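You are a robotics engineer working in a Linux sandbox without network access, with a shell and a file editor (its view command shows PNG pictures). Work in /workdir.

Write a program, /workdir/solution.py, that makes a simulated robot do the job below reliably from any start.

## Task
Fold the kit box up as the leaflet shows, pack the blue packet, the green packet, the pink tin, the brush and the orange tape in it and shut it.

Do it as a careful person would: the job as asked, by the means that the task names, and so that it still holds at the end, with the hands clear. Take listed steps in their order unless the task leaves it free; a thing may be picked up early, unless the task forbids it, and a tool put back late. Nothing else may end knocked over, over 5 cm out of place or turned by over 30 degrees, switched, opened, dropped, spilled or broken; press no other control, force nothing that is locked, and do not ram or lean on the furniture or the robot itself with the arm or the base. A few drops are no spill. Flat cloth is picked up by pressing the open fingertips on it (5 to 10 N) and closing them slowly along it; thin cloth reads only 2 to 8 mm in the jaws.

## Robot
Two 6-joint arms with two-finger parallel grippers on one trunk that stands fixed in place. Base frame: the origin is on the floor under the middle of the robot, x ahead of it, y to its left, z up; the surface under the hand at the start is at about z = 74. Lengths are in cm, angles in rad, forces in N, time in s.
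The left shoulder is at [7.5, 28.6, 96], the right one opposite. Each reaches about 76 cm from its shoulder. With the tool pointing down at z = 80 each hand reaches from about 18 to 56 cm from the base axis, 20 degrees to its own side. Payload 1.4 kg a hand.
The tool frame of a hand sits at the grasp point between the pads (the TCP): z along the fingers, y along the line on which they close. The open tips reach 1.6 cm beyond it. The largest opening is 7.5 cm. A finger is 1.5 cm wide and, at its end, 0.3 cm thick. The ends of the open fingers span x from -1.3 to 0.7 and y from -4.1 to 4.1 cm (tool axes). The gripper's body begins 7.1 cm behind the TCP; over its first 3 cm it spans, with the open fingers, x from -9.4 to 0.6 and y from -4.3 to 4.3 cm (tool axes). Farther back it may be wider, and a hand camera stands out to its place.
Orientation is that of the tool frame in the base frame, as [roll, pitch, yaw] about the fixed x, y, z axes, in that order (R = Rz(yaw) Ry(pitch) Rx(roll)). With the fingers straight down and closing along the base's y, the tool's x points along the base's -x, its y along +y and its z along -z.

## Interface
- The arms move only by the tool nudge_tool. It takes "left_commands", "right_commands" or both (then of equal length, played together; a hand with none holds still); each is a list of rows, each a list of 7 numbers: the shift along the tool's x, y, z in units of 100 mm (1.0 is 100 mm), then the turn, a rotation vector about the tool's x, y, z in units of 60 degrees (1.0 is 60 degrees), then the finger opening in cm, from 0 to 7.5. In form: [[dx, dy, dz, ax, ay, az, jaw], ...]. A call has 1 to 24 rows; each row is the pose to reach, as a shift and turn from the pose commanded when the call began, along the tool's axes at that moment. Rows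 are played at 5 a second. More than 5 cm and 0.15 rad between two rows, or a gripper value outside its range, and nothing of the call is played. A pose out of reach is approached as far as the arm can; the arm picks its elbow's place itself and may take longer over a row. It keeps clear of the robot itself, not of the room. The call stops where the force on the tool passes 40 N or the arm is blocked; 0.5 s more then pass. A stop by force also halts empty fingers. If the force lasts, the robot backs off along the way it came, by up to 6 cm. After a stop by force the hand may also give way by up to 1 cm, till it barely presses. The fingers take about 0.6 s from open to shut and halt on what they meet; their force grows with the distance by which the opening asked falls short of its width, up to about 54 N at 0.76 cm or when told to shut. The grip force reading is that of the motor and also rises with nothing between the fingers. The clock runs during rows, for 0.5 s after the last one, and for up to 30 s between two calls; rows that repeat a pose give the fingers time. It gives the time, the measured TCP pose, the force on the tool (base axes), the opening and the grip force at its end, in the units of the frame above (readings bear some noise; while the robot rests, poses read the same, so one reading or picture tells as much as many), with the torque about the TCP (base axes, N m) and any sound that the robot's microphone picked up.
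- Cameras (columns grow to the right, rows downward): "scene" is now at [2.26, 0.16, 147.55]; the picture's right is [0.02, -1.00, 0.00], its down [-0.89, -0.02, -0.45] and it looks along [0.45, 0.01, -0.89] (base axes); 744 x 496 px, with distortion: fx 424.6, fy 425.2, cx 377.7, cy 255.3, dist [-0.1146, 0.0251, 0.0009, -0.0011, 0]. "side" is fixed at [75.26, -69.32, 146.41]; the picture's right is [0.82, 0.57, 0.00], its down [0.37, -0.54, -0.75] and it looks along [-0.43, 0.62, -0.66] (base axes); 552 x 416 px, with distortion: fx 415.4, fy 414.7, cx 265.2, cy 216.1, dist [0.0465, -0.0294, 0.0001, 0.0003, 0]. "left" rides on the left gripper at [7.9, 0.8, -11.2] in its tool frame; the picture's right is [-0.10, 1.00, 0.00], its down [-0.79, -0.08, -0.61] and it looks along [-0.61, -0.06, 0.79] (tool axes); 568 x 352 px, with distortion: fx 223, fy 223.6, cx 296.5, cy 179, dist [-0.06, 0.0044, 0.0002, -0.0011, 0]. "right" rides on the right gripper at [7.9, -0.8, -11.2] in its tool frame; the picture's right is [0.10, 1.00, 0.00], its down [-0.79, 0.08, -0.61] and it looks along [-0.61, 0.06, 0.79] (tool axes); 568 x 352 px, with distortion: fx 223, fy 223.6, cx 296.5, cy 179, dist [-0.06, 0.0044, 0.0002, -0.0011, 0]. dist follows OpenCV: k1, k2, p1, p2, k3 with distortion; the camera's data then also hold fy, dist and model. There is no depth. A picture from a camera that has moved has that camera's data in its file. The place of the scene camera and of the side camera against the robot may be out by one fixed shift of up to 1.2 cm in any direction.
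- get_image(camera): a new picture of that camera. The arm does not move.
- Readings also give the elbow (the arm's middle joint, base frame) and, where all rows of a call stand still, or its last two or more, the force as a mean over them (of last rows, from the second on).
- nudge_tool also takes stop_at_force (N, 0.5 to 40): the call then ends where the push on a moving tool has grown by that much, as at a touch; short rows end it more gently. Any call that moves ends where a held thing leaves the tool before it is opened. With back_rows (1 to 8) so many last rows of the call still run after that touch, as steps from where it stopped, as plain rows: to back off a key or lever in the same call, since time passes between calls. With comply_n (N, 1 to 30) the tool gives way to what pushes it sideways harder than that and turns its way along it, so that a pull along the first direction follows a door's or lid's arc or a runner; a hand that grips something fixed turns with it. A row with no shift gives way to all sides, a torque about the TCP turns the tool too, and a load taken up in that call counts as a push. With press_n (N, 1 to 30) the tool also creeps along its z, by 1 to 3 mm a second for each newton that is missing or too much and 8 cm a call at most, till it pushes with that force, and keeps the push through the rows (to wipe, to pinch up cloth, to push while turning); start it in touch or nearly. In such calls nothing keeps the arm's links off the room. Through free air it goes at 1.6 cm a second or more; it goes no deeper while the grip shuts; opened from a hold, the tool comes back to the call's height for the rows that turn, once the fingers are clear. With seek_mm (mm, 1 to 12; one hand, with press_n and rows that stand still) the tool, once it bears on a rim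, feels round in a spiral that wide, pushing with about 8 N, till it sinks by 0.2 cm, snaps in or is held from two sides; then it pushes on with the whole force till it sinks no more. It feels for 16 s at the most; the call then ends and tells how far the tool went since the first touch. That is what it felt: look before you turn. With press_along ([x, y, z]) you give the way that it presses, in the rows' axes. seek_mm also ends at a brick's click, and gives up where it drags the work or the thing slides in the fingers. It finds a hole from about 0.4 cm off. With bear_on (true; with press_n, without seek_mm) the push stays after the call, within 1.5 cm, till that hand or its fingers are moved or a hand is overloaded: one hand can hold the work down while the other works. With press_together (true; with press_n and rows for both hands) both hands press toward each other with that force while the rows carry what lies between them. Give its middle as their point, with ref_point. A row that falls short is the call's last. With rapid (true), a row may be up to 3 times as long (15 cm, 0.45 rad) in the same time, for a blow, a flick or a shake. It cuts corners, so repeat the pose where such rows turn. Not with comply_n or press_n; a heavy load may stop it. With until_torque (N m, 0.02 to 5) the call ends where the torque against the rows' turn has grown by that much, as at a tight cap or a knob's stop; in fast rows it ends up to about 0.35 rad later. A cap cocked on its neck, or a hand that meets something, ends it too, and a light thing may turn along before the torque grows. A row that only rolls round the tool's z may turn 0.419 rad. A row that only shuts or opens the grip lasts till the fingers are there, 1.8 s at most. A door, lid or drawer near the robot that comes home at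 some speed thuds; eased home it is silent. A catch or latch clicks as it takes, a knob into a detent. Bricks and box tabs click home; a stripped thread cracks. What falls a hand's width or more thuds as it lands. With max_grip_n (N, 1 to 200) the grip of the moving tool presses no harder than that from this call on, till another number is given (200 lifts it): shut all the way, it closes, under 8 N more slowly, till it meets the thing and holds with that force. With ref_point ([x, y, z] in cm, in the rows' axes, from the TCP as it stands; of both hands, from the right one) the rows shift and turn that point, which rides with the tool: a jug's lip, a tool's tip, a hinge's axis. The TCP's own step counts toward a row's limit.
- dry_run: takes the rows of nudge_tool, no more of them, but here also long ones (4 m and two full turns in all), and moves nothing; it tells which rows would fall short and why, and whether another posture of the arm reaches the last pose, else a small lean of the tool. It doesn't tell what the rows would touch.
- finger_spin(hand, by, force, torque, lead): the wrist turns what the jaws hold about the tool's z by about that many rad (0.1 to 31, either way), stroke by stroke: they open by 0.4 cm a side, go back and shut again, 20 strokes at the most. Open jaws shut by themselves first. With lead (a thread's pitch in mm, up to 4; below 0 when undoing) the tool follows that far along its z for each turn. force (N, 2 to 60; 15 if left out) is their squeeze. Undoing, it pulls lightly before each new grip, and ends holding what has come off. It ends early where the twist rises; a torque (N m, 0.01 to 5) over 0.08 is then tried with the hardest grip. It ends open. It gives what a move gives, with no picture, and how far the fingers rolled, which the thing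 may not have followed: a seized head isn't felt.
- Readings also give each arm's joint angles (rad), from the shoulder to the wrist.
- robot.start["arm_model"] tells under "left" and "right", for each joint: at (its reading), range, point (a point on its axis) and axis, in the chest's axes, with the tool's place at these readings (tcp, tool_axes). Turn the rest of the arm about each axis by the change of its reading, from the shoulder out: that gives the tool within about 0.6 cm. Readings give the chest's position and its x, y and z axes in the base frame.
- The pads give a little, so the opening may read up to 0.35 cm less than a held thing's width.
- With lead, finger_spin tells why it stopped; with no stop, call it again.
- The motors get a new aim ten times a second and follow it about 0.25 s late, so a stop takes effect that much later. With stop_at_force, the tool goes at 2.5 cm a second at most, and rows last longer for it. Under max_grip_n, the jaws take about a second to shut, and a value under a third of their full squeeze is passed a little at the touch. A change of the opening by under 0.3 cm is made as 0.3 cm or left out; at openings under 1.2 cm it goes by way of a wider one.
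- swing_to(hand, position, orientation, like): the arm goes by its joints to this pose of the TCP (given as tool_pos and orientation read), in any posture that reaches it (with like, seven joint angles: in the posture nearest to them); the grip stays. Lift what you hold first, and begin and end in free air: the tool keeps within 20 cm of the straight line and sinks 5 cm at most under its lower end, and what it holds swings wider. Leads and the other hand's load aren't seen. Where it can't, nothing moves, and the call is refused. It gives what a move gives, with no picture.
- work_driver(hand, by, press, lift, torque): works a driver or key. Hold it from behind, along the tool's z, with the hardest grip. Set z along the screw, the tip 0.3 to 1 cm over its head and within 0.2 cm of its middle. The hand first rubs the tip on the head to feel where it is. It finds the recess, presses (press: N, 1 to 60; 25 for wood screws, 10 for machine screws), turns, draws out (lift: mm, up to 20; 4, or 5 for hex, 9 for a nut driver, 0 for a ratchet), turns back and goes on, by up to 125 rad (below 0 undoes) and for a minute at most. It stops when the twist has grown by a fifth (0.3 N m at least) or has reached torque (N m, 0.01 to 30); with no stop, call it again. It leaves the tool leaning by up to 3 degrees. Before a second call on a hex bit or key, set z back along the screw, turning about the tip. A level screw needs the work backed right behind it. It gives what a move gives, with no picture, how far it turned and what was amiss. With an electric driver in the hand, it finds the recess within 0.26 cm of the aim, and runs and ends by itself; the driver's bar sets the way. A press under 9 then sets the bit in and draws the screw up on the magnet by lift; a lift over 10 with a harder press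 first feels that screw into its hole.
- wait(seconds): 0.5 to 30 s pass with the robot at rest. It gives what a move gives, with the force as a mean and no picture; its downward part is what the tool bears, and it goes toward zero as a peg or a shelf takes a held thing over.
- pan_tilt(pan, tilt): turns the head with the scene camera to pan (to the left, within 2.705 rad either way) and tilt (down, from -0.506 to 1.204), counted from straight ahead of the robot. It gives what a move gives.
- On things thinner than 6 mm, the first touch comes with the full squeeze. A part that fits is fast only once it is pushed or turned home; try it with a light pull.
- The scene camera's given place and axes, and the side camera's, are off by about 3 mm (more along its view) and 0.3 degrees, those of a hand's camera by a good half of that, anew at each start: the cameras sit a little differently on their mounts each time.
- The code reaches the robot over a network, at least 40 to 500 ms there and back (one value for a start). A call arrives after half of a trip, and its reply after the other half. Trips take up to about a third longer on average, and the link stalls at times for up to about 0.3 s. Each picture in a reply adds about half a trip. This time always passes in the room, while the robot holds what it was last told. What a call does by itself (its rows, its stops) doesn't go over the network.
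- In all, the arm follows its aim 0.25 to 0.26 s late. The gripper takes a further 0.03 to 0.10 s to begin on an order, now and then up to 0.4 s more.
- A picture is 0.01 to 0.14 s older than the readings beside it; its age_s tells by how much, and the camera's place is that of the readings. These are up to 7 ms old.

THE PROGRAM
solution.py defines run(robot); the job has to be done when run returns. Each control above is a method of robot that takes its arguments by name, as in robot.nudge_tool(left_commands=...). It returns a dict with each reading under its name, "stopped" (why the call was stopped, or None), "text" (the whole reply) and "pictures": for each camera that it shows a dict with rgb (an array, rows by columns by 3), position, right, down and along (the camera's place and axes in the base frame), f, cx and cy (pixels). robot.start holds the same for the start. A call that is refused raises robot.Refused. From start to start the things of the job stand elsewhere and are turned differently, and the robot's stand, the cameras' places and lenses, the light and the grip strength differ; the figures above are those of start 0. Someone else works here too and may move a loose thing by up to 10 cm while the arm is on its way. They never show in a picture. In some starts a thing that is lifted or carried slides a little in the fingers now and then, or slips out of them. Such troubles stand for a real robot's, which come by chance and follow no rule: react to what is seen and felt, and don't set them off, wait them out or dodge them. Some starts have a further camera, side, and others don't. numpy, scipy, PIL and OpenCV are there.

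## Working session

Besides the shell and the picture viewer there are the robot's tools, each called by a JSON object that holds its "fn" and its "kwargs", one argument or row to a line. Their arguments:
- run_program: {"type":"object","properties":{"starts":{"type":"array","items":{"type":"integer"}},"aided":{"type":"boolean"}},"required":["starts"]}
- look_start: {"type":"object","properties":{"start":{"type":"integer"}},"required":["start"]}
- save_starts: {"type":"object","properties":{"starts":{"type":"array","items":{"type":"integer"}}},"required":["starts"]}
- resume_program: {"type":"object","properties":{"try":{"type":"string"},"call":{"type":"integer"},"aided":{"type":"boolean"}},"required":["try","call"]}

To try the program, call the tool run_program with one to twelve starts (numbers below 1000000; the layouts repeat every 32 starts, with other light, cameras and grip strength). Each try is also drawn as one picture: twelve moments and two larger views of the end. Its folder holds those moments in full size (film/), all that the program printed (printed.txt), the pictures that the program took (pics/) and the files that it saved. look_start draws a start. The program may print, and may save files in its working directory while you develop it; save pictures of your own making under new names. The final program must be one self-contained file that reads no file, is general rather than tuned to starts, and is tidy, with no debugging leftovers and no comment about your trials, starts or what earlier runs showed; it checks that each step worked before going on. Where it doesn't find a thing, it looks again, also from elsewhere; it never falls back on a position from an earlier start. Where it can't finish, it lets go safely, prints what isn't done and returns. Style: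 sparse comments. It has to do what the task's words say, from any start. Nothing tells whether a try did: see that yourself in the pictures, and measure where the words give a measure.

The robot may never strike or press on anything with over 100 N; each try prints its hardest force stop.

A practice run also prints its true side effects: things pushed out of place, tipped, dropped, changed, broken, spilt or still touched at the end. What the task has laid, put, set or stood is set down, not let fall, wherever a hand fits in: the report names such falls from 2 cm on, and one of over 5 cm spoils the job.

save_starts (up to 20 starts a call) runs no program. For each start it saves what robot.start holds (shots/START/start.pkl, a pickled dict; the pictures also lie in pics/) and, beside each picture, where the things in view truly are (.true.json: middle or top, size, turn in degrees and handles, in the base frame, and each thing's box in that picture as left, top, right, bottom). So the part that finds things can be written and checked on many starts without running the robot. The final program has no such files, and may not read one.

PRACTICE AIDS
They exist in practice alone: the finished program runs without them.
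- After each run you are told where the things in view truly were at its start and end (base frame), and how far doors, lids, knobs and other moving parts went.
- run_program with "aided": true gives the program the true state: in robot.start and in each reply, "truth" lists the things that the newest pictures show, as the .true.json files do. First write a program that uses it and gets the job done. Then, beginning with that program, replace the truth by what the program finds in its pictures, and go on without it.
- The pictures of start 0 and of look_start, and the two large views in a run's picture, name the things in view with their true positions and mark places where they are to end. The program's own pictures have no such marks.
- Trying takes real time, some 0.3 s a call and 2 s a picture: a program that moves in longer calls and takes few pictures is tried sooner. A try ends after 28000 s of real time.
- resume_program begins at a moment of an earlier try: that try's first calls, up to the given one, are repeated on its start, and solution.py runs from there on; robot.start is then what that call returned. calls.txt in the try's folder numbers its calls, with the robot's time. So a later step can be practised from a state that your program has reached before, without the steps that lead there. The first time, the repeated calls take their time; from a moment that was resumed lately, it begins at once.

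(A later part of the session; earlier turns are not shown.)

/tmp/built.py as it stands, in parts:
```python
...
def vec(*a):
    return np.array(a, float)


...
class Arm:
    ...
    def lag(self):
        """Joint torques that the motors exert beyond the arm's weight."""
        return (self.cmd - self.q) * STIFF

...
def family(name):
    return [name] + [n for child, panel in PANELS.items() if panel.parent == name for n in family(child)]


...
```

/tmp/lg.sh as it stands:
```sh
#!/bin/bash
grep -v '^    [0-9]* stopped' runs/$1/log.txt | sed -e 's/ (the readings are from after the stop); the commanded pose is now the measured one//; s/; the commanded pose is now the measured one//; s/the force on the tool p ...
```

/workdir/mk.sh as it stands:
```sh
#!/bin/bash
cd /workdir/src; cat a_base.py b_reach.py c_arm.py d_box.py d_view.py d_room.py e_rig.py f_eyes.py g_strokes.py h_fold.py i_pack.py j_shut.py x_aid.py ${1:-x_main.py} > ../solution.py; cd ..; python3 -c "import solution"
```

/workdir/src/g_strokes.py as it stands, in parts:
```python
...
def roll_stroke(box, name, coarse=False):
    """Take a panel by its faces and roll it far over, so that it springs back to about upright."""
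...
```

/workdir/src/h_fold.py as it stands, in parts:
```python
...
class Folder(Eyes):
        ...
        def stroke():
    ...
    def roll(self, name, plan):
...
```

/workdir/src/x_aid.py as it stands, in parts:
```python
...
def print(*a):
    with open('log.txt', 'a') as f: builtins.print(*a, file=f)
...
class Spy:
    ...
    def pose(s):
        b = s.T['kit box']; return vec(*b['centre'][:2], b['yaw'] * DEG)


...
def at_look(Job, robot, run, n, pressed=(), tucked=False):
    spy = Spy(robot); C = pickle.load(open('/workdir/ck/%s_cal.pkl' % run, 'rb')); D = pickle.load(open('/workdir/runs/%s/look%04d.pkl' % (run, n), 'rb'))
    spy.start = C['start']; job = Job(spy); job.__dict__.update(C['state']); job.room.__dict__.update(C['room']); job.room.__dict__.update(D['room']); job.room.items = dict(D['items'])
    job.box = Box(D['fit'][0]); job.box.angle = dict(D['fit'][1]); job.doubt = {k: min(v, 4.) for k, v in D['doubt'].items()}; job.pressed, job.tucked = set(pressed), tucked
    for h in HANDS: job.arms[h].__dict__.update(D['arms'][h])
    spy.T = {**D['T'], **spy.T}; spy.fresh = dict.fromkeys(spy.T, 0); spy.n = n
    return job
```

```bash
cd /workdir; /tmp/lg.sh 089_start13 170 | tail -25; echo; /tmp/lg.sh 089_start15 170 | tail -50
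```

```text
packing the brush: the brush is not found
738 1346s review None | [41 -2 1.] [-0.4 0.1 0.2] 
packing the brush: the brush is not under the hand
758 1373s review None | [41 -2 1.] [-0.4 0.1 0.2] 
packing the brush: the brush is not found
792 1425s review None | [41 -2 1.] [-0.4 0.1 0.2] 
807 1440s drag l m1.0 brush [67.5 35.8 -0.9] | [41 -2 1.] [-0.4 0.1 0.3] 
packing the brush: the brush is not under the hand
828 1470s review None | [41 -2 1.] [-0.4 0.1 0.2] 
packing the brush: the brush is not under the hand
849 1498s review None | [41 -2 1.] [-0.4 0.1 0.2] 
Traceback (most recent call last):
 File "solution.py", line 2283, in run
 try: f()
 ~^^
 File "solution.py", line 2055, in pack_all
 self.pack(name)
 ~~~~~~~~~^^^^^^
 File "solution.py", line 2051, in pack
 self.persist('packing the ' + name, lambda: self.packed(name), step, 9)
 ~~~~~~~~~~~~^^^^^^^^^^^^^^^^^^^^^^^^^^^^^^^^^^^^^^^^^^^^^^^^^^^^^^^^^^^
 File "solution.py", line 1713, in persist
 raise Trouble(what + ' is not done')
<run_path>.Trouble: packing the brush is not done


649 1236s stroke r m1.5 7 0.84 [-1.5 -8.7 1.5] [-0.4 -0.8 -12.7] | [46 3 -2.] [0.5 0.6 0.6] 
654 1246s stroke r m1.5 12 0.92 [-1.4 -8.7 1 ] [-0.6 -1.1 -17.5] | [46 3 -2.] [0.5 0.7 0.6] 
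659 1251s tucked r m1.5 False False | [47 3 -2.] [0.7 0.7 0.8] fro 50/52 top 50/34 inn 108/106 fe+ 85/84
669 1267s tuck r m1.3 -0.76 [-1.6 -8.7 0.7] 0.95 50.1 | [47 3 -2.] [0.7 0.7 0.7] fro 50/90 top 47/59 inn 106/179 fe+ 85/90
674 1277s stroke r m1.3 9 0.87 [-1.6 -8.7 1.6] [-0.1 -0.9 -14.7] | [47 3 -2.] [0.6 0.7 0.7] 
679 1286s stroke r m1.3 12 0.87 [-1.7 -8.7 2.3] [-0.1 -0.9 -21.4] | [47 3 -2.] [0.6 0.7 0.7] 
684 1295s stroke r m1.3 7 0.92 [-1.6 -8.6 1.3] [-0.3 -0.9 -11.5] | [47 3 -2.] [0.6 0.7 0.7] 
689 1304s stroke r m1.3 12 0.9 [-1.7 -8.7 2.2] [-0.6 -1.1 -22.2] | [47 3 -2.] [0.6 0.7 0.7] 
694 1310s tucked r m1.3 False False | [47 3 -2.] [0.7 0.6 0.9] fro 50/52 top 49/34 inn 108/107 fe+ 85/84
704 1326s tuck r m1.2 -0.54 [-1.7 -8.6 0.5] 0.95 49.9 | [47 3 -2.] [0.6 0.6 0.8] fro 50/90 top 46/58 inn 107/179 fe+ 85/90
709 1334s stroke r m1.2 9 0.87 [-1.6 -8.6 2.2] [-0.5 -1 -18.9] | [47 3 -2.] [0.6 0.6 -0.2] 
714 1343s stroke r m1.2 12 0.9 [-1.7 -8.6 2.3] [-0.8 -1.3 -22.9] | [47 3 -2.] [0.6 0.6 -0.2] 
719 1352s stroke r m1.2 7 0.84 [-1.6 -8.6 1.6] [-0.2 -0.8 -12.3] | [47 3 -2.] [0.5 0.6 -0.2] 
724 1363s stroke r m1.2 12 0.9 [-1.6 -8.6 2 ] [-0.8 -1.2 -22 ] | [47 3 -2.] [0.5 0.7 -0.2] 
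729 1368s tucked r m1.2 False False | [47 3 -2.] [0.7 0.7 0 ] fro 50/52 top 50/34 inn 108/107 fe+ 85/84
738 1383s tuck r m1.0 -0.6 [-1.6 -8.7 0.7] 0.95 50.0 | [47 3 -2.] [0.7 0.6 0 ] fro 50/90 top 48/59 inn 107/179 fe+ 85/90
743 1391s stroke r m1.0 9 0.87 [-1.5 -8.6 0.7] [-0.9 -1.4 -14.2] | [47 3 -2.] [0.7 0.7 0 ] 
748 1401s stroke r m1.0 12 0.87 [-1.6 -8.6 2.3] [-0.8 -1.2 -22.7] | [47 3 -2.] [0.6 0.7 0 ] 
753 1410s stroke r m1.0 7 0.9 [-1.5 -8.6 1.7] [-0.7 -0.9 -15.8] | [47 3 -2.] [0.6 0.7 0 ] 
758 1419s stroke r m1.0 12 0.87 [-1.6 -8.6 2.2] [-0.5 -1.1 -21.8] | [47 3 -2.] [0.6 0.7 0 ] 
763 1425s tucked r m1.0 False False | [47 3 -2.] [0.7 0.7 0.2] fro 50/52 top 50/34 inn 107/107 fe+ 85/84
774 1442s tuck r m0.9 -0.79 [-1.7 -8.7 0.6] 0.9 48.3 | [47 3 -2.] [0.7 0.7 0.2] fro 50/90 top 47/59 inn 107/179 fe+ 85/90
779 1450s stroke r m0.9 9 0.92 [-1.6 -8.6 0.7] [-0.9 -1.4 -14.8] | [47 3 -2.] [0.6 0.7 0.2] 
784 1460s stroke r m0.9 12 0.9 [-1.5 -8.6 0.7] [-1 -1.5 -17.5] | [47 3 -2.] [0.6 0.7 0.2] 
789 1470s stroke r m0.9 7 0.92 [-1.4 -8.6 0.7] [-0.7 -1 -11 ] | [47 3 -2.] [0.6 0.7 0.2] 
794 1479s stroke r m0.9 12 0.9 [-1.5 -8.6 1.6] [-1.1 -1.3 -20.7] | [47 3 -2.] [0.6 0.7 0.2] 
799 1485s tucked r m0.9 False False | [47 3 -2.] [0.7 0.7 0.3] fro 50/52 top 50/34 inn 108/107 fe+ 98/84
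808 1500s tuck r m1.7 -0.57 [0.9 -8.5 0.6] 0.95 50.3 | [47 3 -2.] [0.5 0.6 0.2] fro 50/90 top 48/59 inn 106/179 fe+ 98/90
813 1509s stroke r m1.7 9 0.92 [1.2 -8.5 0.8] [-0.9 -1.4 -13.8] | [47 3 -2.] [0.5 0.6 0.2] 
818 1518s stroke r m1.7 12 0.92 [1.4 -8.6 1.2] [-1.1 -1.4 -19 ] | [47 3 -2.] [0.5 0.6 0.2] 
823 1528s stroke r m1.7 7 0.92 [1.4 -8.6 1.4] [-0.4 -0.9 -14.4] | [47 3 -2.] [0.5 0.6 0.2] 
828 1537s stroke r m1.7 12 0.87 [1.2 -8.6 2.5] [0 -0.9 -23.5] | [47 3 -2.] [0.5 0.6 0.2] 
833 1542s tucked r m1.7 False False | [47 3 -2.] [0.7 0.6 0.3] fro 50/52 top 49/34 inn 107/107 fe+ 103/84
843 1558s tuck r m1.8 -0.62 [0.9 -8.7 0.6] 0.87 50.0 | [47 3 -2.] [0.5 0.7 0.3] fro 51/90 top 47/58 inn 106/179 fe+ 102/90
848 1568s stroke r m1.8 9 0.98 [1 -8.5 0.8] [-0.7 -1.5 -14.4] | [47 3 -2.] [0.5 0.7 0.3] 
853 1578s stroke r m1.8 12 0.87 [0.9 -8.7 2.4] [0.1 -1.1 -23.8] | [47 3 -2.] [0.5 0.7 0.3] 
858 1587s stroke r m1.8 7 0.92 [1 -8.6 1 ] [-0.4 -1.1 -11.9] | [47 3 -2.] [0.5 0.7 0.3] 
863 1597s stroke r m1.8 12 0.92 [1.1 -8.6 0.8] [-1 -1.5 -17.2] | [47 3 -2.] [0.5 0.7 0.3] 
868 1602s tucked r m1.8 False False | [47 3 -2.] [0.6 0.6 0.2] fro 50/52 top 48/34 inn 107/107 fe+ 103/84
Traceback (most recent call last):
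 File "solution.py", line 2283, in run
 try: f()
 ~^^
 File "solution.py", line 1854, in fold_front
 self.persist('rolling the front wall over', lambda: self.tucked, step, 14, family('front'))
 ~~~~~~~~~~~~^^^^^^^^^^^^^^^^^^^^^^^^^^^^^^^^^^^^^^^^^^^^^^^^^^^^^^^^^^^^^^^^^^^^^^^^^^^^^^^
 File "solution.py", line 1713, in persist
 raise Trouble(what + ' is not done')
<run_path>.Trouble: rolling the front wall over is not done
```

```bash
cd /workdir; /tmp/lg.sh 089_start15 150 | head -52; echo;  /tmp/lg.sh 089_start29 150 | grep -v stroke | head -60
```

```text
43 59s cal None [24.2 94.8 -45.5 71.2] [71.1 13 -3.8] {'blue ': 1.1, 'green': 1.1, 'pink ': 0.8, 'orang': 0.8, 'brush': 0.4} | [43 -1 -21.] [0.5 0.6 -
checkpoint cal call 44
folding the side-: the right arm stopped in row 1 (right hand): 40 N
58 82s review None | [44 -1 -20.] [0.5 0.6 0.6] 
folding the side-: the left arm stopped in row 1 (left hand): 40 N
73 108s review None | [44 -1 -20.] [0.5 0.6 -0.1] 
86 136s pinch l m2.0 side- [26.] [5.2 17.7 4.6 19.2] | [44 -1 -20.] [0.5 0.6 -0 ] s- 9/11
99 162s pinch l m2.0 side- [26.] [5.2 17.1 4.7 17.3] | [44 -1 -21.] [0.5 0.6 0.5] s- 17/19
112 194s roll r m0.3 side- [151.] 0.31 | [44 -1 -19.] [0.5 0.7 0.2] s- 75/76
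124 217s slide l m6.5 [44.1 -0.6 -0.3] [42.1 -0.6 -0.5] | [42 -0 -27.] [0.4 0.6 0.4] 
139 255s pinch r m0.3 side+ [42.] [6 17.8 3.7 0 ] | [42 -0 -27.] [0.6 0.6 0.3] s+ 8/6
152 284s pinch r m0.3 side+ [42.] [5.6 18.3 4.6 19.7] | [42 -0 -26.] [0.6 0.6 0 ] s+ 24/27
163 302s roll r m0.5 side+ [151.] 0.42 | [43 -0 -29.] [0.5 0.7 0.1] s+ 75/76
checkpoint sides call 164
177 330s flatten r m3.2 side+ | [43 -0 -29.] [0.6 0.6 0.2] s+ 85/85 fe+ -36/-36 be+ -35~-2
191 357s flatten l m3.9 side- | [43 -0 -29.] [0.5 0.6 0.1] be+ -35~-35 s- 86/86 fe- -37/-37 be- -37/-37
checkpoint flat call 192
lifting the inner wall: the right arm stopped in row 4 (right hand): the held thing left the tool
210 399s review None | [42 -1 -28.] [0.5 0.7 -0.2] top 0/8 inn 0/12
lifting the inner wall: the left arm stopped in row 1 (left hand): the arm was blocked (hand on something outside)
224 425s review None | [42 0 -29.] [0.5 0.7 0.1] 
 230 right hand out of reach, approached as far as the arm can: row 6 (row 6: the arm would meet the robot's body; short by 1.3 cm and 0.052 rad)
lifting the inner wall: the right arm fell short
237 451s review None | [42 0 -29.] [0.5 0.7 0.1] 
250 480s pinch r m0.5 inner [37.] [5.7 16.7 5.2 0.1] | [42 0 -27.] [0.6 0.7 0.2] top 16/10 inn 20/21
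262 502s slide l m5.8 [42.3 0.4 -0.5] [38.3 9.4 -0.2] | [38 10 -11.] [0.5 0.5 0.6] 
272 516s slide l m5.2 [38.2 9.8 -0.2] [36.2 3.8 -0.1] | [36 4 -3.] [0.5 0.5 0.8] 
289 556s ear l m2.4 back ear+ [170.] 0.36 | [36 4 -3.] [0.5 0.5 0.4] be+ 81/83
303 583s slide r m4.2 [36 4.2 -0 ] [36 7.2 -0.3] | [36 7 -19.] [0.5 0.5 0.2] 
317 614s ear l m2.1 back ear- [170.] 0.22 | [36 7 -19.] [0.4 0.5 0.1] be- 88/89
333 650s ear r m1.6 front ear+ [150.] 0.25 | [36 7 -24.] [0.5 0.5 0.5] fe+ 71/70 s- 78/86
346 678s slide l m3.6 [35.9 7.4 -0.4] [35.9 1.4 0 ] | [36 1 -0.] [0.5 0.5 -0.1] s- 87/86
359 706s ear r m2.1 front ear+ [170.] 0.25 | [35 2 -2.] [0.5 0.6 -0 ] inn 25/22 fe+ 87/84
372 730s slide l m3.6 [35.4 1.6 -0 ] [43.4 4.6 -0.5] | [43 5 -26.] [0.4 0.5 0.4] 
388 766s ear r m1.8 front ear- [100.] 0.22 | [43 5 -26.] [0.5 0.5 0.3] fe- 49/49
404 799s ear r m2.7 front ear- [170.] 0.22 | [43 5 -26.] [0.5 0.6 0.3] fe- 91/88
checkpoint ears call 405
rolling the front wall over: no postures for both hands
414 820s review None | [44 5 -26.] [0.5 0.5 -0.2] top 9~10
424 838s slide l m4.7 [43.9 5.2 -0.5] [45.9 2.2 -0 ] | [46 1 -3.] [0.4 -0.2 -0.1] sh0.78 top 19/10 inn 45/22 s+ 81/86 s- 93/87
441 869s raise r m2.5 | [46 3 -2.] [0.6 0.5 0.7] fro 43/45 top 44/15 inn 47/45 s+ 85~86 s- 87~87
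450 886s tuck r m2.9 -0.42 [-0.2 -8.8 0.9] 0.84 50.5 | [46 3 -2.] [0.6 0.6 0.7] fro 43/91 top 42/57 inn 46/179 bac 0/-3 fe+ 85/90
455 894s stroke r m2.9 9 1.12 [-0.2 -8.6 0.7] [-0.7 -1.4 -12.3] | [46 3 -2.] [0.6 0.6 0.7] bac 0/-0
460 903s stroke r m2.9 12 1.01 [-0.3 -8.6 0.7] [-0.9 -1.7 -17.3] | [46 3 -2.] [0.6 0.6 0.7] 
465 913s stroke r m2.9 7 1.01 [-0.2 -8.5 0.7] [-0.6 -1.3 -9.9] | [46 3 -2.] [0.6 0.6 0.7] 
470 922s stroke r m2.9 12 0.92 [-0.2 -8.6 0.8] [-1 -1.5 -17.1] | [46 3 -2.] [0.6 0.7 0.7] 
475 928s tucked r m2.9 False False | [46 3 -2.] [0.6 0.7 0.8] fro 50/52 top 48/33 inn 104/104 fe+ 85/84
485 944s tuck r m2.9 -0.6 [-0.3 -8.6 1 ] 0.95 50.2 | [46 3 -2.] [0.6 0.6 0.8] fro 50/90 top 46/59 inn 103/179 fe+ 85/90
490 953s stroke r m2.9 9 0.92 [-0.4 -8.6 0.7] [-0.6 -1.5 -13.5] | [46 3 -2.] [0.6 0.6 0.8] 
495 962s stroke r m2.9 12 0.9 [-0.3 -8.6 0.7] [-1.1 -1.8 -17.7] | [46 3 -2.] [0.6 0.6 0.8] 
500 971s stroke r m2.9 7 0.87 [-0.2 -8.5 0.7] [-0.6 -1.2 -11 ] | [46 3 -2.] [0.6 0.6 0.8] 
505 980s stroke r m2.9 12 1.06 [-0.3 -8.5 0.7] [-1 -1.7 -17.3] | [46 3 -2.] [0.6 0.6 0.8] 

42 58s cal None [34.2 104.5 -60.8 55.5] [75.1 -3.6 12.5] {'blue ': 0.5, 'green': 0.8, 'pink ': 1.0, 'orang': 0.9, 'brush': 1.0} | [52 -10 15.] [0.1 0.
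checkpoint cal call 43
folding the side-: the right arm stopped in row 3 (right hand): 40 N
55 78s review None | [52 -10 15.] [0.1 0.8 1 ] 
68 106s pinch r m1.5 side- [26.] [5.3 16.7 4.7 19.9] | [52 -9 16.] [0.2 0.8 1.5] s- 7/8
81 133s pinch r m1.3 side- [26.] [5.2 18.5 4.6 21.1] | [52 -10 15.] [0.1 0.8 0.9] s- 15/15
folding the side-: the panel is not between the fingers
96 169s review None | [55 -9 11.] [0 0.8 1 ] 
106 185s slide r m0.3 [55.1 -9 0.2] [47.1 -9 0.2] | [50 -9 11.] [0.1 0.8 0.9] 
119 214s pinch r m2.0 side- [26.] [5.4 20.4 4.6 19.5] | [50 -9 12.] [0.1 0.7 0.8] s- 19/20
132 240s roll l m1.7 side- [130.] 0.18 | [49 -9 10.] [-0.1 0.7 1.2] s- 67/66
143 264s slide r m5.7 [49.3 -9.3 0.2] [43.3 -3.3 0.6] | [44 -3 34.] [0 0.6 0.6] 
158 303s pinch l m0.3 side+ [42.] [5.5 17.8 4.6 20.9] | [44 -3 34.] [-0.1 0.7 0.9] s+ 22/20
169 322s roll l m1.6 side+ [151.] 0.29 | [45 -3 37.] [-0.1 0.6 1 ] s+ 74/75
checkpoint sides call 170
183 351s flatten l m2.4 side+ | [45 -2 37.] [-0.1 0.7 1.1] s+ 84/84 fe+ -28/-35 be+ -27/-28
197 378s flatten r m3.9 side- | [45 -2 37.] [-0 0.6 1.1] fe+ -28~-28 s- 84/82 fe- -25/-27 be- 1/-30
checkpoint flat call 198
lifting the inner wall: the right arm stopped in row 1 (right hand): the arm was blocked (hand on something outside)
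213 412s review None | [45 -2 37.] [-0 0.7 1 ] 
lifting the inner wall: the right arm stopped in row 11 (right hand): the arm was blocked (hand on something outside)
225 433s review None | [45 -2 37.] [-0 0.7 0.8] 
238 461s pinch r m0.2 inner [37.] [5.4 9.6 5.2 0.1] | [45 -3 37.] [-0.2 0.6 1 ] sh0.68 top 23/1 inn 27/1
248 478s slide r m4.5 [44.8 -2.6 0.6] [44.8 -2.6 0.2] | [44 -3 13.] [-0.1 0.7 1.1] 
258 491s slide r m6.6 [44.3 -2.5 0.2] [42.3 -5.5 0.1] | [42 -5 5.] [0.1 0.5 1.1] inn 21/1
268 504s slide r m6.1 [42.3 -5.5 0.1] [42.3 -2.5 0.4] | [42 -2 20.] [0.1 0.5 1.3] top 18/1
283 540s ear l m1.6 back ear+ [150.] 0.22 | [42 -2 20.] [-0.2 0.7 1.3] top 5/1 inn 3/1 be+ 77/78 be- -28~-30
296 569s slide r m5.5 [42.2 -2.3 0.4] [44.2 6.7 0.5] | [44 6 28.] [-0.3 0.6 0.6] 
311 602s ear l m1.5 back ear+ [162.] 0.22 | [44 7 29.] [-0.4 0.7 0.9] be+ 83/85
328 642s ear r m0.9 back ear- [170.] 0.22 | [43 7 26.] [0 0.7 0.7] be- 85/87
340 665s slide l m6.2 [43.4 6.7 0.4] [41.4 -2.3 0 ] | [41 -2 2.] [-0.1 0.6 1 ] 
353 690s slide r m6.1 [41.5 -2.1 0 ] [41.5 -5.1 -0.2] | [41 -5 -14.] [0.2 0.6 1.1] fe+ -24~-28 be+ 88/85
370 731s ear r m1.3 front ear+ [170.] 0.29 | [41 -5 -21.] [0.1 0.6 0.7] fe+ 82/80
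382 754s slide r m4.2 [40.6 -4.7 -0.4] [42.6 -10.7 0 ] | [42 -11 2.] [0.2 0.6 1.4] 
397 790s ear r m2.0 front ear- [170.] 0.22 | [42 -11 3.] [0.2 0.6 0.7] fe- 91/89
checkpoint ears call 398
413 828s pinch r m0.1 inner [42.] [6.2 21 5.2 1.8] | [42 -11 3.] [0.2 0.8 0.6] top 16/14 inn 17/13
rolling the front wall over: the right arm stopped in row 5 (right hand): 40 N
433 864s review None | [42 -10 3.] [0.1 0.6 1.2] 
rolling the front wall over: the right arm stopped in row 10 (right hand): the held thing left the tool
453 901s review None | [42 -10 4.] [0.1 0.6 0.8] inn 15/17
467 930s raise r m2.4 | [42 -10 4.] [0.2 0.6 1.2] fro 36/37 top 44/16 inn 46/47 fe+ 81/87
476 948s tuck r m5.1 -0.25 [-0.2 -8.3 2.7] 1.87 39.3 | [42 -10 4.] [0.3 0.7 1.1] fro 36/89 top 42/43 inn 46/158 s+ 80~85
477 950s rock r m5.1 0.79 | [42 -10 4.] [0.4 0.8 1.1] top 42/57 inn 46/179 fe+ 81/90
502 992s tucked r m5.1 False False | [42 -10 4.] [0.2 0.7 0.5] fro 47/52 top 56/33 inn 108/104 fe+ 81/83
511 1008s tuck r m6.0 -0.39 [-0.2 -8.9 0.8] 0.86 34.6 | [42 -10 4.] [0.2 0.7 0.6] fro 52/90 top 45/58 inn 100/179 bac 0/-3 lid 0/3 fe+ 80/90
536 1050s tucked r m6.0 False False | [42 -10 3.] [0.2 0.7 0.4] fro 47/52 top 55/34 inn 108/106 fe+ 80/83
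546 1067s tuck r m6.0 -0.53 [-0.1 -9 0.8] 0.86 28.9 | [42 -10 4.] [0.2 0.7 0.5] fro 51/90 top 45/58 inn 102/179 lid 0/3 fe+ 81/90
571 1112s tucked r m6.0 False False | [42 -11 3.] [0.2 0.7 1.4] fro 47/52 top 56/34 inn 109/106 fe+ 81/83
581 1128s tuck r m6.0 -0.51 [-0.1 -8.9 0.9] 0.86 55.0 | [42 -10 3.] [0.2 0.8 1.5] fro 50/90 top 51/58 inn 102/179 fe+ 81/90
606 1171s tucked r m6.0 False False | [42 -11 3.] [0.2 0.6 1.1] fro 47/52 top 56/34 inn 110/106 fe+ 81/83
616 1188s tuck r m6.0 -0.5 [-0.2 -8.8 0.8] 0.9 55.5 | [42 -10 3.] [0.2 0.7 1.2] fro 50/90 top 50/59 inn 103/179 fe+ 81/90
641 1232s tucked r m6.0 False False | [42 -11 3.] [0.1 0.7 1.1] fro 47/52 top 56/34 inn 109/106 fe+ 80/83
651 1248s tuck r m6.0 -0.49 [-0.2 -8.9 0.9] 0.86 55.5 | [42 -11 3.] [0.2 0.7 1.2] fro 50/90 top 51/58 inn 103/179 fe+ 80/90 fe- 95/90
676 1290s tucked r m6.0 False False | [42 -11 3.] [0.2 0.7 0.8] fro 47/52 top 56/34 inn 110/106 fe+ 80/83
685 1305s tuck r m6.0 -0.42 [-0.1 -8.9 0.8] 0.86 54.7 | [42 -11 3.] [0.3 0.7 1 ] fro 50/90 top 50/58 inn 103/179 fe+ 80/90
710 1347s tucked r m6.0 False False | [42 -11 3.] [0.2 0.7 0.9] fro 48/52 top 53/34 inn 108/107 fe+ 79/83
720 1364s tuck r m6.0 -0.51 [-0.1 -8.8 1 ] 0.94 55.2 | [42 -11 3.] [0.3 0.7 1 ] fro 51/90 top 44/59 inn 102/179 fe+ 79/90
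745 1406s tucked r m6.0 False False | [42 -11 3.] [0.2 0.6 0.9] fro 48/52 top 54/34 inn 108/107 fe+ 80/83
754 1421s tuck r m6.0 -0.35 [-0.2 -8.7 1 ] 0.94 55.2 | [42 -11 3.] [0.3 0.7 0.9] fro 51/90 top 44/59 inn 102/179 fe+ 80/90
```

```bash
cd /workdir; for s in 1 4 13 14 2; do echo == $s; /tmp/lg.sh 089_start$s 150 | grep -E 'inner|raise|tuck|rock|stroke|front wall' | head -16; done; cat /tmp/p2.py
```

```text
== 1
197 406s pinch r m0.6 inner [37.] [5.9 18.2 5.3 0 ] | [39 -8 26.] [0.9 -0.5 -0.3] top 4/5 inn 4/4
210 436s pinch r m0.3 inner [42.] [6.3 17.4 5.1 0 ] | [39 -8 26.] [0.8 -0.5 0.1] inn 7/6 s+ 82/83
223 464s pinch r m0.2 inner [32.] [5.8 17.4 5.3 1.9] | [39 -8 26.] [0.9 -0.5 -0.1] top 14/13 inn 14/13
rolling the front wall over: the left arm fell short
386 804s raise r m2.6 | [37 -4 16.] [0.9 -0.5 -0.7] fro 46/45 top 46/47 inn 48/48 fe+ 86/94
395 821s tuck r m5.1 -0.55 [-0.3 -8.9 1.4] 0.84 48.3 | [37 -4 17.] [0.9 -0.5 -0.5] fro 43/90 top 47/72 inn 52/180 fe+ 86/90
400 829s stroke r m5.1 9 0.92 [0.2 -8.8 0.6] [-1 -0.1 -10.7] | [37 -4 17.] [0.9 -0.5 -0.5] top 47/85
405 834s tucked r m5.1 True True | [37 -4 16.] [0.9 -0.5 -0.6] fro 89/90 top 75/84 inn 176/179 fe+ 94/90
== 4
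217 434s pinch r m0.3 inner [42.] [5.5 12.8 5.2 0 ] | [45 2 27.] [0.6 -0.2 -1.1] top 4/4
230 463s pinch r m0.5 inner [37.] [6 17.6 5.2 0 ] | [45 2 27.] [0.6 -0.3 -0.8] top 9/8 inn 8/8 s- 84/83
243 490s pinch r m0.5 inner [37.] [5.5 13.9 5 9.1] | [45 2 28.] [0.6 -0.2 -0.4] top 14/14 inn 14/14 be- -8~-7
397 802s raise r m2.2 | [45 -3 1.] [0.6 -0.1 -0.4] fro 45/46 top 45/45 inn 47/46 fe+ 83/102
406 820s tuck r m3.7 -0.45 [-0.3 -8.2 2 ] 1.96 48.0 | [45 -3 0.] [0.4 -0.2 -0.5] fro 40/89 top 45/95 inn 55/160 fe+ 84/90
407 822s rock r m3.7 0.85 | [45 -3 0.] [0.4 -0.3 -0.5] top 45/71 inn 55/180
412 831s stroke r m3.7 9 1.31 [-0.3 -8.5 1.1] [0.7 -0.4 -14.1] | [45 -3 0.] [0.4 -0.3 -0.5] inn 55/174
rolling the front wall over: the right arm stopped in row 3 (right hand): the held thing left the tool
440 880s tuck r m3.5 -0.61 [-0.5 -9.1 0.4] 0.83 51.8 | [45 -3 0.] [0.5 -0.1 -0.6] fro 47/90 top 58/72 inn 112/180 s+ 85/88 fe+ 86/90 s- 85/88
445 889s stroke r m3.5 9 0.95 [0.3 -8.9 0.6] [-0.1 -0.1 -12.6] | [45 -3 0.] [0.5 -0.1 -0.6] top 58/86
450 894s tucked r m3.5 True True | [45 -3 0.] [0.6 -0.3 -0.6] fro 90/90 top 82/85 inn 188/179 s+ 90/89 s- 90/89
== 13
lifting the inner wall: the right arm stopped in row 4 (right hand): the held thing left the tool
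213 399s pinch r m0.3 inner [42.] [6.2 16.8 5.2 0.2] | [39 -3 -17.] [-0.4 0.3 -0.2] top 19/19 inn 21/19
370 693s raise r m2.6 | [39 -1 7.] [-0.3 0.3 0.1] fro 46/46 top 44/45 inn 45/45
379 708s tuck r m5.1 -0.34 [-0.1 -8.3 2.2] 1.79 60.3 | [39 -1 7.] [-0.4 0.2 0.1] fro 43/89 top 44/93 inn 51/161 fe+ 84/90
380 710s rock r m5.1 1.1 | [39 -1 7.] [-0.5 0.2 0.1] top 44/70 inn 51/174 bac 0/3 fe- 88/91
385 718s stroke r m5.1 9 1.27 [-0.1 -8.6 1.9] [0.6 0.2 -17 ] | [39 -1 7.] [-0.5 0.2 0.1] bac 0/-0
390 726s stroke r m5.1 12 1.29 [-0.1 -8.6 1.8] [0.5 0.3 -21.1] | [39 -1 7.] [-0.5 0.2 0.1] top 44/72
395 735s stroke r m5.1 7 0.93 [-0 -8.7 -0.1] [-0.2 -0.6 -6.3] | [39 -1 7.] [-0.5 0.3 0.1] top 44/83 inn 51/180
400 740s tucked r m5.1 True True | [39 -1 7.] [-0.4 0.3 0.2] fro 89/90 top 77/83 inn 175/179 s- 90~82
 raise Trouble(what + ' is not done')
== 14
244 551s pinch r m0.6 inner [37.] [5.7 17.8 5.2 0 ] | [43 -8 -18.] [-0.7 0.4 -0.1] top 3/4
257 580s pinch r m0.3 inner [42.] [5.5 13.7 5.1 0 ] | [43 -8 -18.] [-0.6 0.4 0.4] inn 4/3
270 612s pinch r m0.2 inner [32.] [5.8 18.3 5.2 0 ] | [43 -8 -18.] [-0.6 0.3 0.4] top 9/9 inn 8/8
283 643s pinch r m0.2 inner [32.] [5.6 17.3 5.3 0.9] | [43 -8 -18.] [-0.6 0.3 0.3] top 14/13 inn 13/13
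419 960s raise r m2.6 | [43 -5 5.] [-0.6 0.5 0.6] fro 45/46 top 44/44 inn 46/45
428 981s tuck r m4.9 -0.53 [-0.2 -9.1 4.7] 0.0 34.3 | [43 -5 5.] [-0.7 0.4 0.6] fro 42/69 top 44/99 inn 51/105 fe+ 86/88
433 986s tucked r m4.9 False False | [43 -5 5.] [-0.7 0.4 0.6] fro 47/48 top 62/54 inn 116/58 fe+ 86/85
442 1005s tuck r m5.0 -0.23 [-0.4 -9.2 3.6] 0.23 50.4 | [43 -5 5.] [-0.8 0.4 0.6] fro 46/88 top 61/5 inn 115/4 fe+ 86/89
447 1010s tucked r m5.0 False False | [43 -5 4.] [-0.7 0.5 0.4] fro 50/48 top 11/30 inn 31/31 fe+ 87/85
457 1032s tuck r m5.0 -0.69 [-0.6 -8.2 1.8] 2.02 48.7 | [43 -5 5.] [-0.7 0.4 0.5] fro 48/89 top 11/95 inn 34/160 fe+ 86/90
458 1035s rock r m5.0 0.84 | [43 -5 5.] [-0.7 0.4 0.5] top 11/72 inn 34/180
463 1045s stroke r m5.0 9 0.92 [0.2 -8.7 -0.1] [-0.2 -0.3 -9.9] | [43 -5 5.] [-0.7 0.4 0.5] top 11/83
468 1050s tucked r m5.0 True True | [43 -5 4.] [-0.7 0.4 0.3] fro 89/90 top 77/82 inn 175/179 s- 91/89
== 2
252 501s pinch r m0.6 inner [37.] [6.4 18.3 5.2 0 ] | [40 -5 -19.] top 5/6 inn 6/4
265 529s pinch r m0.6 inner [37.] [5.8 16.9 5.2 1.1] | [40 -5 -19.] top 14/14 inn 15/13
rolling the front wall over: the right arm stopped in row 11 (right hand): 40 N
420 844s raise r m2.1 | [38 -1 8.] fro 44/46 top 45/44 inn 46/44 s+ 81~86 fe- 88/108
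429 861s tuck r m5.1 -0.36 [-0.3 -8.1 2 ] 2.11 51.0 | [38 -1 8.] fro 42/89 top 46/94 inn 50/161 fe+ 79/90 fe- 88/90
430 864s rock r m5.1 0.83 | [38 -1 8.] top 46/72 inn 50/180
435 872s stroke r m5.1 9 0.92 [-0.3 -8.7 3 ] [0.6 0.6 -21.4] | [38 -1 8.] top 46/80
440 878s tucked r m5.1 True True | [38 -1 8.] fro 89/90 top 76/80 inn 176/179 s+ 90~86 fe+ 86/90 s- 90~85

class Trial(Dev, Job):
    verbose = False

    def tell(self, arm, what=''):
        T = self.robot.angles(); b = Box(self.robot.pose()); b.angle.update(T)
        tip, R = arm.pose(); R0 = placement(self.box.pose)[0]; Rl = R0.T @ R
        y = Rl[:, 1] * np.sign(Rl[1, 1]); p = self.box.local(tip)
        print(self.robot.n, what, 'f/t/i %.0f %.0f %.0f' % (T['front'], T['top'], T['inner']), 'tip', p[1:], 'slope %.0f' % (np.arctan2(-Rl[2, 2], Rl[1, 2]) / DEG), 'w %.2f sq %.0f' % (arm.width, arm.squeeze), 'F', (R0.T @ arm.felt())[1:], 'z', self.robot.T['kit box']['centre'][2])

    def move(self, arm, keys, step=2., **options):
        if not self.verbose: return super().move(arm, keys, step, **options)
        for k in keys:
            super().move(arm, [k], step, **options); self.tell(arm)

    def held(self, *a):
        r = super().held(*a)
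        self.verbose = self.box.angle['front'] < 30
        return r


def run(robot):
    job, at = resumed(Trial, robot)
    try:
        job.raise_front(); job.verbose = False; job.tuck()
    except Exception:
        import traceback; print(traceback.format_exc()[-300:])
```

```bash
cd /workdir; cat src/b_reach.py; grep -n -E '^(8[4-9]|9[0-9]|10[0-9]|11[0-9]|12[0-9]|13[0-9]) ' runs/089_start6/calls.txt | cut -c1-160 | head -5; sed -n 84,100p runs/089_start6/calls.txt | cut -c1-200
```

```text
# ---------------------------------------------------------------- reach and clearance

LOW, HIGH = vec(-2.58, -1.54, .3, -1.54, .03, -2.06), vec(3.02, 2.06, 3.05, 1.54, 3.11, 2.06)
# x, y, z, radius, share of the jaw's opening in y
BALLS = np.array([[-4.4, 0, -12, 3.2, 0], [7.9, 0, -11.2, 2.2, 0], [3, 0, -12, 1, 0], [-4.4, 0, -16.7, 3.6, 0]] +
                 [[x, y * s, z, r, k * s] for s in (1, -1) for x, y, z, r, k in
                  ((-1.2, 2.6, -8.6, 2.5, 0), (-7.6, 2.6, -8.6, 2.5, 0), (-1.3, .8, -2.8, 1.9, .5),
                   (-1.2, 1.3, -5.8, 2, .5), (-5.2, 1.3, -5.8, 2, .5))])
RADII = np.r_[BALLS[:, 3], 4.2, 4.5, 4, 4.5, 6.5, 7]
HULL = np.array([[7.9, 0, -11.2, 2.8, 0], [-4.4, 0, -16.7, 4, 0]] +
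                [[x, y * s, z, r, k * s] for s in (1, -1) for x, y, z, r, k in
                 ((-9.4, 4.3, -7.1, 1, 0), (.6, 4.3, -7.1, 0, 0), (-8, 2.8, -5.8, .5, .5), (.7, 2.8, -5.8, 0, .5))])


def pitched(out, angle):
    return along(np.sin(angle), out) + along(np.cos(angle), EZ)


def on_hand(table, tip, R, jaw):
    local = table[:, :3] - TIP + along(np.asarray(jaw)[..., None] * table[:, 4], EY)
    return tip[..., None, :] + local @ np.swapaxes(R, -1, -2)


def posture(side, tip, R):
    """Nominal joint angles, spare reach (cm) and points on the forearm for arrays of fingertip poses."""
    z, x = R[..., 2], R[..., 0]
    w = tip - 4.41 * x - 18.25 * z
    turn = np.arctan2(w[..., 1] - 30 * side, w[..., 0] - 6)
    out = along(np.cos(turn), EX) + along(np.sin(turn), EY)
    n = cross(EZ, out)
    pitch = np.arctan2(dot(z, out), z[..., 2]) % (2 * np.pi)
    link = pitched(out, pitch)
    wrist, shoulder = w - 7.39 * link, vec(6, 30 * side, 96) + 2 * out
    a, b = dot(wrist - shoulder, out), wrist[..., 2] - 96
    d = np.hypot(a, b)
    bend = np.arccos(np.clip((d * d - 26.4 ** 2 - 25.22 ** 2) / (2 * 26.4 * 25.22), -1, 1))
    lift = np.arctan2(a, b) - np.arctan2(25.22 * np.sin(bend), 26.4 + 25.22 * np.cos(bend))
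    inward = cross(n, link)
    q = np.stack([-side * turn, lift, bend + .242, pitch - lift - bend - .242,
                  np.pi / 2 + side * np.arcsin(np.clip(dot(z, n), -1, 1)),
                  -side * np.arctan2(dot(cross(inward, x), z), dot(inward, x))], -1)
    spare = np.minimum(51.3 - d, 20 * np.minimum(q - LOW, HIGH - q).min(-1))
    elbow = shoulder + 26.4 * pitched(out, lift)
    return q, spare, np.stack([w - 5 * inward] + [wrist + (elbow - wrist) * t for t in (0, .25, .5, .75, 1)], -2)


def tip_pose(side, q):
    """The inverse of posture."""
    turn, lift, bend, pitch, yaw, roll = np.moveaxis(q, -1, 0)
    out = along(np.cos(turn), EX) + along(-side * np.sin(turn), EY)
    n, link = cross(EZ, out), pitched(out, lift + bend + pitch)
    z = along(np.sin(yaw), link) - along(side * np.cos(yaw), n)
    x = turned(spin(z, -side * roll), cross(n, link))
    w = vec(6, 30 * side, 96) + 2 * out + 26.4 * pitched(out, lift) + 25.22 * pitched(out, lift + bend - .242) + 7.39 * link
    return w + 4.41 * x + 18.25 * z, frame(z, x)


def covering(tip, R, jaw, forearm):
    return np.concatenate([on_hand(BALLS, tip, R, jaw), forearm], -2)


def plate_gap(balls):
    return (np.hypot(np.maximum(balls[..., 0] - 16, 0), np.maximum(balls[..., 2] - 90, 0)) - RADII).min(-1) - 1


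def arm_gap(balls, others):
    """Gap between arrays of covered arms and one list of covered arms."""
    others, radii = others.reshape(-1, 3), np.resize(RADII, others.size // 3)
    square = dot(balls, balls)[..., None] + dot(others, others) - 2 * balls @ others.T
    return ((np.sqrt(np.maximum(square, 0)) - radii).min(-1) - RADII).min(-1)


def floor_gap(tip, R, jaw):
    return (on_hand(HULL, tip, R, jaw)[..., 2] - HULL[:, 3]).min(-1) - TABLE


def hand_gap(tip, R, jaw, points):
    """A lower bound of the distance from the hand to the nearest of the points."""
    x, y, z = np.moveaxis((points - tip[..., None, :]) @ R, -1, 0)
    y, back = abs(y), -z
    wide = y - np.asarray(jaw)[..., None] / 2
    finger = np.maximum.reduce([x - .65, (-x - .65 - back) * .71, -x - 8, -wide, (wide - .3 - .34 * back) * .95, z, back - 8.7])
    body = np.maximum.reduce([x - .6, -x - 9.4, y - 4.3, 8.7 - back, back - 22])
    camera = np.maximum.reduce([x - 10.2, -x, y - 2.8, 10.4 - back, back - 15.5])
    return np.minimum(np.minimum(finger, body), camera).min(-1, initial=99.)


def strained(tip, R, force):
    """Roughly the pose to command so that the fingertips push with that force; and the wrist's twist."""
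    lever = R @ vec(4.41, 0, 21.1)
    twist = cross(lever, force) / 900
    return tip + cross(twist, lever) + .2 * force, rotv(twist) @ R, norm(twist)


def leanings(limit, step=10, rolls=24):
    """Tool orientations that point down within so many degrees."""
    a, b, roll = grid(*[np.arange(-limit, limit + 1, step)] * 2, np.arange(rolls) * 2 * np.pi / rolls)
    return (rotv((along(a, EX) + along(b, EY)) * DEG) @ spin(EZ, roll) @ frame(-EZ, -EX))[np.hypot(a, b) <= limit + 3]


def key(tip, R, jaw=0., force=(0, 0, 0), moment=(0, 0, 0)):
    """A waypoint: fingertip pose, opening and the push that the hand is to exert there."""
    return [np.asarray(v, float) for v in (tip, R, jaw, force, moment)]


class Stroke:
    """Alternative runs of waypoints, as arrays over (alternative, waypoint)."""

    def __init__(self, keys, cost=0., end=0., **traits):
        shapes = ((3,), (3, 3), (), (3,), (3,))
        n = np.broadcast_shapes((1,), *[v.shape[:v.ndim - len(s)] for k in keys for v, s in zip(k, shapes)])
        self.tip, self.R, self.jaw, self.force, self.moment = (
            np.stack([np.broadcast_to(k[i], n + s) for k in keys], 1) for i, s in enumerate(shapes))
        self.cost, self.end, self.index = np.zeros(n) + cost, np.zeros(n) + end, np.arange(n[0])
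        self.__dict__.update(traits)

    def only(self, chosen):
        new = Stroke.__new__(Stroke)
        new.__dict__ = {name: v[chosen] for name, v in self.__dict__.items()}
        return new

    def moved(self, R, t):
        new = self.only(slice(None))
        new.tip, new.R, new.force, new.moment = self.tip @ R.T + t, R @ self.R, self.force @ R.T, self.moment @ R.T
        return new

    def keys(self, i=0):
        return [key(*k) for k in zip(self.tip[i], self.R[i], self.jaw[i], self.force[i], self.moment[i])]

    def balls(self, side):
        poses = (self.tip, self.R), strained(self.tip, self.R, self.force)[:2]
        return np.concatenate([covering(tip, R, self.jaw, posture(side, tip, R)[2]) for tip, R in poses], 1)

84:84 162.9 s get_image
85:85 169.4 s nudge_tool
86:86 175.0 s nudge_tool
87:87 177.8 s nudge_tool
88:88 178.1 s get_image
84 162.9 s get_image
85 169.4 s nudge_tool
86 175.0 s nudge_tool
87 177.8 s nudge_tool
88 178.1 s get_image
89 178.6 s get_image
90 181.4 s nudge_tool
91 182.6 s nudge_tool
92 184.3 s nudge_tool
93 186.8 s nudge_tool
94 187.8 s swing_to
95 188.8 s swing_to
96 193.8 s nudge_tool
97 194.1 s get_image
98 198.2 s nudge_tool
99 198.5 s get_image
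100 199.0 s get_image
```

```bash
cd /workdir; cat /tmp/p1.py; cat > /tmp/p4.py <<'EOF'

class Trial(Dev, Job):
    verbose = False

    def move(self, arm, keys, step=2., **options):
        if not self.verbose: return super().move(arm, keys, step, **options)
        for k in keys:
            try:
                super().move(arm, [k], step, **options)
            finally:
                self.tell(arm, k)

    def tell(self, arm, k):
        tip, R = arm.pose(); r = self.robot.reply
        print(self.robot.n, 'want', k[0], k[3], 'tip', tip, 'w %.1f' % arm.width, 'read', vec(*r[arm.name + '_contact_force']), 'lag', arm.lag(), 'q', np.array2string(arm.q, precision=2), 'z', R[:, 2])

    def capture(self, arm, keys):
        self.verbose = True
        super().capture(arm, keys)


def run(robot):
    job = at_look(Trial, robot, '089_start6', 84)
    try:
        plan = job.plan(roll_stroke(job.box, 'side-'), family('side-'))
        print(plan.hand, plan.margins, plan.stroke.top, plan.stroke.risk)
        job.roll('side-', plan)
    except Exception:
        import traceback; print(traceback.format_exc()[-300:])
EOF
./mk.sh /tmp/p4.py
```

```text
def sighted(job, arm):
    view = job.view(arm.name); R0, C0 = view.R.copy(), view.C.copy(); x = np.zeros(6)
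    angles = job.box.angles(); T = job.robot.angles()
    for i, n in enumerate(NAMES): angles[0, i] = T.get(n, angles[0, i])
    for reach in (14, 10, 7, 5, 4, 3, 3):
        view.R, view.C = rotv(x[3:]) @ R0, C0 + x[:3]
        o = Outline(view, job.box.pose, angles); off, cl = o.offsets(reach); p, n = o.point[0], o.normal[0]
        J = -np.c_[n, cross(p - view.C, n)]; s = np.hypot(o.scale[0], .04); step = np.zeros(6); K = np.diag(vec(1, 1, 1, .04, .04, .04) ** -2.)
        for w in (reach, reach / 2):
            W = np.clip(cl, 0, 1.5) * (cl > .15) / (1 + ((off - J @ step) / s / w) ** 2) ** 2 / s ** 2 * .4
            step = np.linalg.solve(K + J.T @ (J * W[:, None]), J.T @ (W * off) - K @ x)
        x += step
    tip, R = arm.pose(); Q = rotv(x[3:])
    return Q @ (tip - C0) + C0 + x[:3], Q @ R


class Trial(Dev, Job):
    verbose = False

    def move(self, arm, keys, step=2., **options):
        if not self.verbose: return super().move(arm, keys, step, **options)
        for part in [keys]:
          try: super().move(arm, part, step, **options)
          finally:
            R0 = placement(self.box.pose)[0]; out = []
            for tip, R in (arm.pose(), sighted(self, arm)):
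                Rl = R0.T @ R; y = Rl[:, 1] * np.sign(Rl[0, 1]); p = self.box.local(tip + R @ (.65 * np.sign(-R[2, 0]) * EX))
                out += ['foot', (p - y * arm.width / 2)[::2].round(2).tolist(), 'edge', (p + y * arm.width / 2)[::2].round(2).tolist(), 'roll %.1f' % (np.arcsin(y[2]) / DEG)]
            print(self.robot.n, 'side %.0f' % self.robot.angles()['side+'], *out, 'w %.2f/%.2f sq %.0f' % (arm.width, arm.jaw, arm.squeeze), 'F', R0.T @ arm.felt())


def run(robot):
    job = at_look(Trial, robot, '074_start14', 146)
    job.verbose = True
    try:
        job.pinch('side+')
    except Exception:
        import traceback; print(traceback.format_exc()[-300:])
```

{"fn": "resume_program", "kwargs": {
  "try": "089_start6",
  "call": 84,
  "aided": true
}}

```text
start 6: the program ran to its end; ended at 176 s after 6 calls; force stops 2, the hardest at 40 N; side effects: none; picture: runs/090_start6/film.png
truly, at the start (base frame, cm): kit box middle [44.1, -13.2, 74.1], turned 11.0 degrees; blue packet middle [47.0, -42.8, 74.9], turned 25.0 degrees; kit box inside top [44.1, -13.0, 74.3], turned 11.0 degrees; green packet middle [54.1, -53.3, 74.9], turned 97.0 degrees; pink tin middle [66.6, -28.3, 74.8], turned -65.0 degrees; brush middle [40.7, 30.8, 74.9], turned 32.0 degrees; orange tape middle [44.0, 40.1, 74.9], turned -26.0 degrees; kit box left front ear middle [33.8, -27.1, 74.1], turned to -0.0 degrees (shut 90.0, open 0.0); kit box front wall middle [46.3, -24.7, 74.1], turned to -0.0 degrees (shut 90.0, open 0.0); kit box wall top middle [46.8, -27.5, 74.1], turned to -0.0 degrees (shut 90.0, open 0.0); kit box left side middle [31.6, -15.5, 74.1], turned to 0.0 degrees (shut 90.0, open 0.0); kit box left lid wing middle [28.4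, 7.5, 74.1], turned to 0.0 degrees (shut 90.0, open 0.0); kit box inner wall middle [47.4, -30.3, 74.1], turned to -0.0 degrees (shut 90.0, open 0.0); kit box left back ear middle [29.5, -4.0, 74.1], turned to 0.0 degrees (shut 90.0, open 0.0); kit box lid middle [39.9, 9.4, 74.1], turned to -0.0 degrees (shut 90.0, open 0.0); kit box back wall middle [42.0, -1.6, 74.1], turned to -0.0 degrees (shut 90.0, open 0.0)
truly, at the end (base frame, cm): kit box middle [44.6, -12.9, 74.1], turned 11.0 degrees; blue packet middle [47.0, -42.8, 74.9], turned 25.0 degrees; kit box inside top [44.6, -12.7, 74.3], turned 11.0 degrees; green packet middle [54.1, -53.3, 74.9], turned 97.0 degrees; pink tin middle [66.6, -28.3, 74.8], turned -65.0 degrees; brush middle [40.7, 30.8, 74.9], turned 32.0 degrees; orange tape middle [44.0, 40.1, 74.9], turned -26.0 degrees; kit box left front ear middle [34.6, -26.9, 74.9], turned to 0.0 degrees (shut 90.0, open 0.0); kit box left side middle [32.3, -15.4, 75.0], turned to 18.2 degrees (shut 90.0, open 0.0); kit box front wall middle [46.9, -24.4, 74.2], turned to 0.2 degrees (shut 90.0, open 0.0); kit box wall top middle [47.5, -27.2, 74.2], turned to -0.0 degrees (shut 90.0, open 0.0); kit box inner wall middle [48.1, -30.0, 74.2], turned to -0.0 degrees (shut 90.0, open 0.0); kit box left back ear middle [30.0, -3.9, 74.9], turned to 0.1 degrees (shut 90.0, open 0.0); kit box back wall middle [42.3, -1.4, 74.2], turned to 0.0 degrees (shut 90.0, open 0.0); kit box right front ear middle [59.4, -21.9, 74.2], turned to 0.1 degrees (shut 90.0, open 0.0); kit box right side middle [57.1, -10.4, 74.2], turned to 0.0 degrees (shut 90.0, open 0.0)
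truly, parts that move: kit box left front ear turns from 90 (shut) to 0 (open) degrees: -0 at the start, -0 to -0 on the way, 0 at the end; kit box front wall turns from 90 (shut) to 0 (open) degrees: -0 at the start, -0 to 0.3 on the way, 0.2 at the end; kit box wall top turns from 90 (shut) to 0 (open) degrees: -0 at the start, -0 to -0 on the way, -0 at the end; kit box left side turns from 90 (shut) to 0 (open) degrees: 0 at the start, 0 to 41.3 on the way, 18.2 at the end; kit box left lid wing turns from 90 (shut) to 0 (open) degrees: 0 at the start, 0 to 0 on the way, 0 at the end; kit box inner wall turns from 90 (shut) to 0 (open) degrees: -0 at the start, -0 to -0 on the way, -0 at the end; kit box left back ear turns from 90 (shut) to 0 (open) degrees: 0 at the start, 0 to 0.1 on the way, 0.1 at the end; kit box lid turns from 90 (shut) to 0 (open) degrees: -0 at the start, -0.2 to -0 on the way, -0 at the end
```

```bash
cd /workdir; cat runs/090_start6/log.txt | cut -c1-260 | head -20
```

```text
right [ 2.2  7.2  3.1  8.9  1.8  2.7 17.4 11.4 19. ] [120.] [0.7]
89 want [ 30.9 -22.6  78.7] [0. 0. 0.] tip [ 30.7 -22.8  78.6] w 3.9 read [-0.5 -0.8  0.3] lag [ 0.2  0.6  0.3 -0.2  0.1 -0.1] q [ 0.6  -0.03  2.91 -0.26  1.78 -1.24] z [ 0.5  0.1 -0.8]
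    90 stopped in row 4 (right hand): the force on the tool passed its limit at 40 N (the readings are from after the stop); the commanded pose is now the measured one
90 want [ 33.  -22.2  75.2] [ 0.  0. -3.] tip [ 30.9 -22.9  75.1] w 3.9 read [-2.1  1.4  4.6] lag [0. 0. 0. 0. 0. 0.] q [ 0.56  0.21  2.88 -0.41  1.75 -1.26] z [ 0.5  0.1 -0.9]
^^^^
  File "solution.py", line 836, in play
    raise Trouble(f"the {arm.name} arm {reply['stopped']}")
<run_path>.Trouble: the right arm stopped in row 4 (right hand): the force on the tool passed its limit at 40 N (the readings are from after the stop); the commanded pose is now the measured one
```

```bash
cd /workdir; ls runs/090_start6/film runs/090_start6/pics; python3 -c "
from PIL import Image
im=Image.open('runs/090_start6/film.png'); print(im.size)"
```

```text
runs/090_start6/film:
00_0s.png
01_12s.png
02_30s.png
03_54s.png
04_68s.png
05_79s.png
06_91s.png
07_107s.png
08_119s.png
09_149s.png
10_169s.png
11_176s.png

runs/090_start6/pics:
106_right.json
106_right.png
110_scene.json
110_scene.png
111_right.json
111_right.png
(1280, 1000)
```

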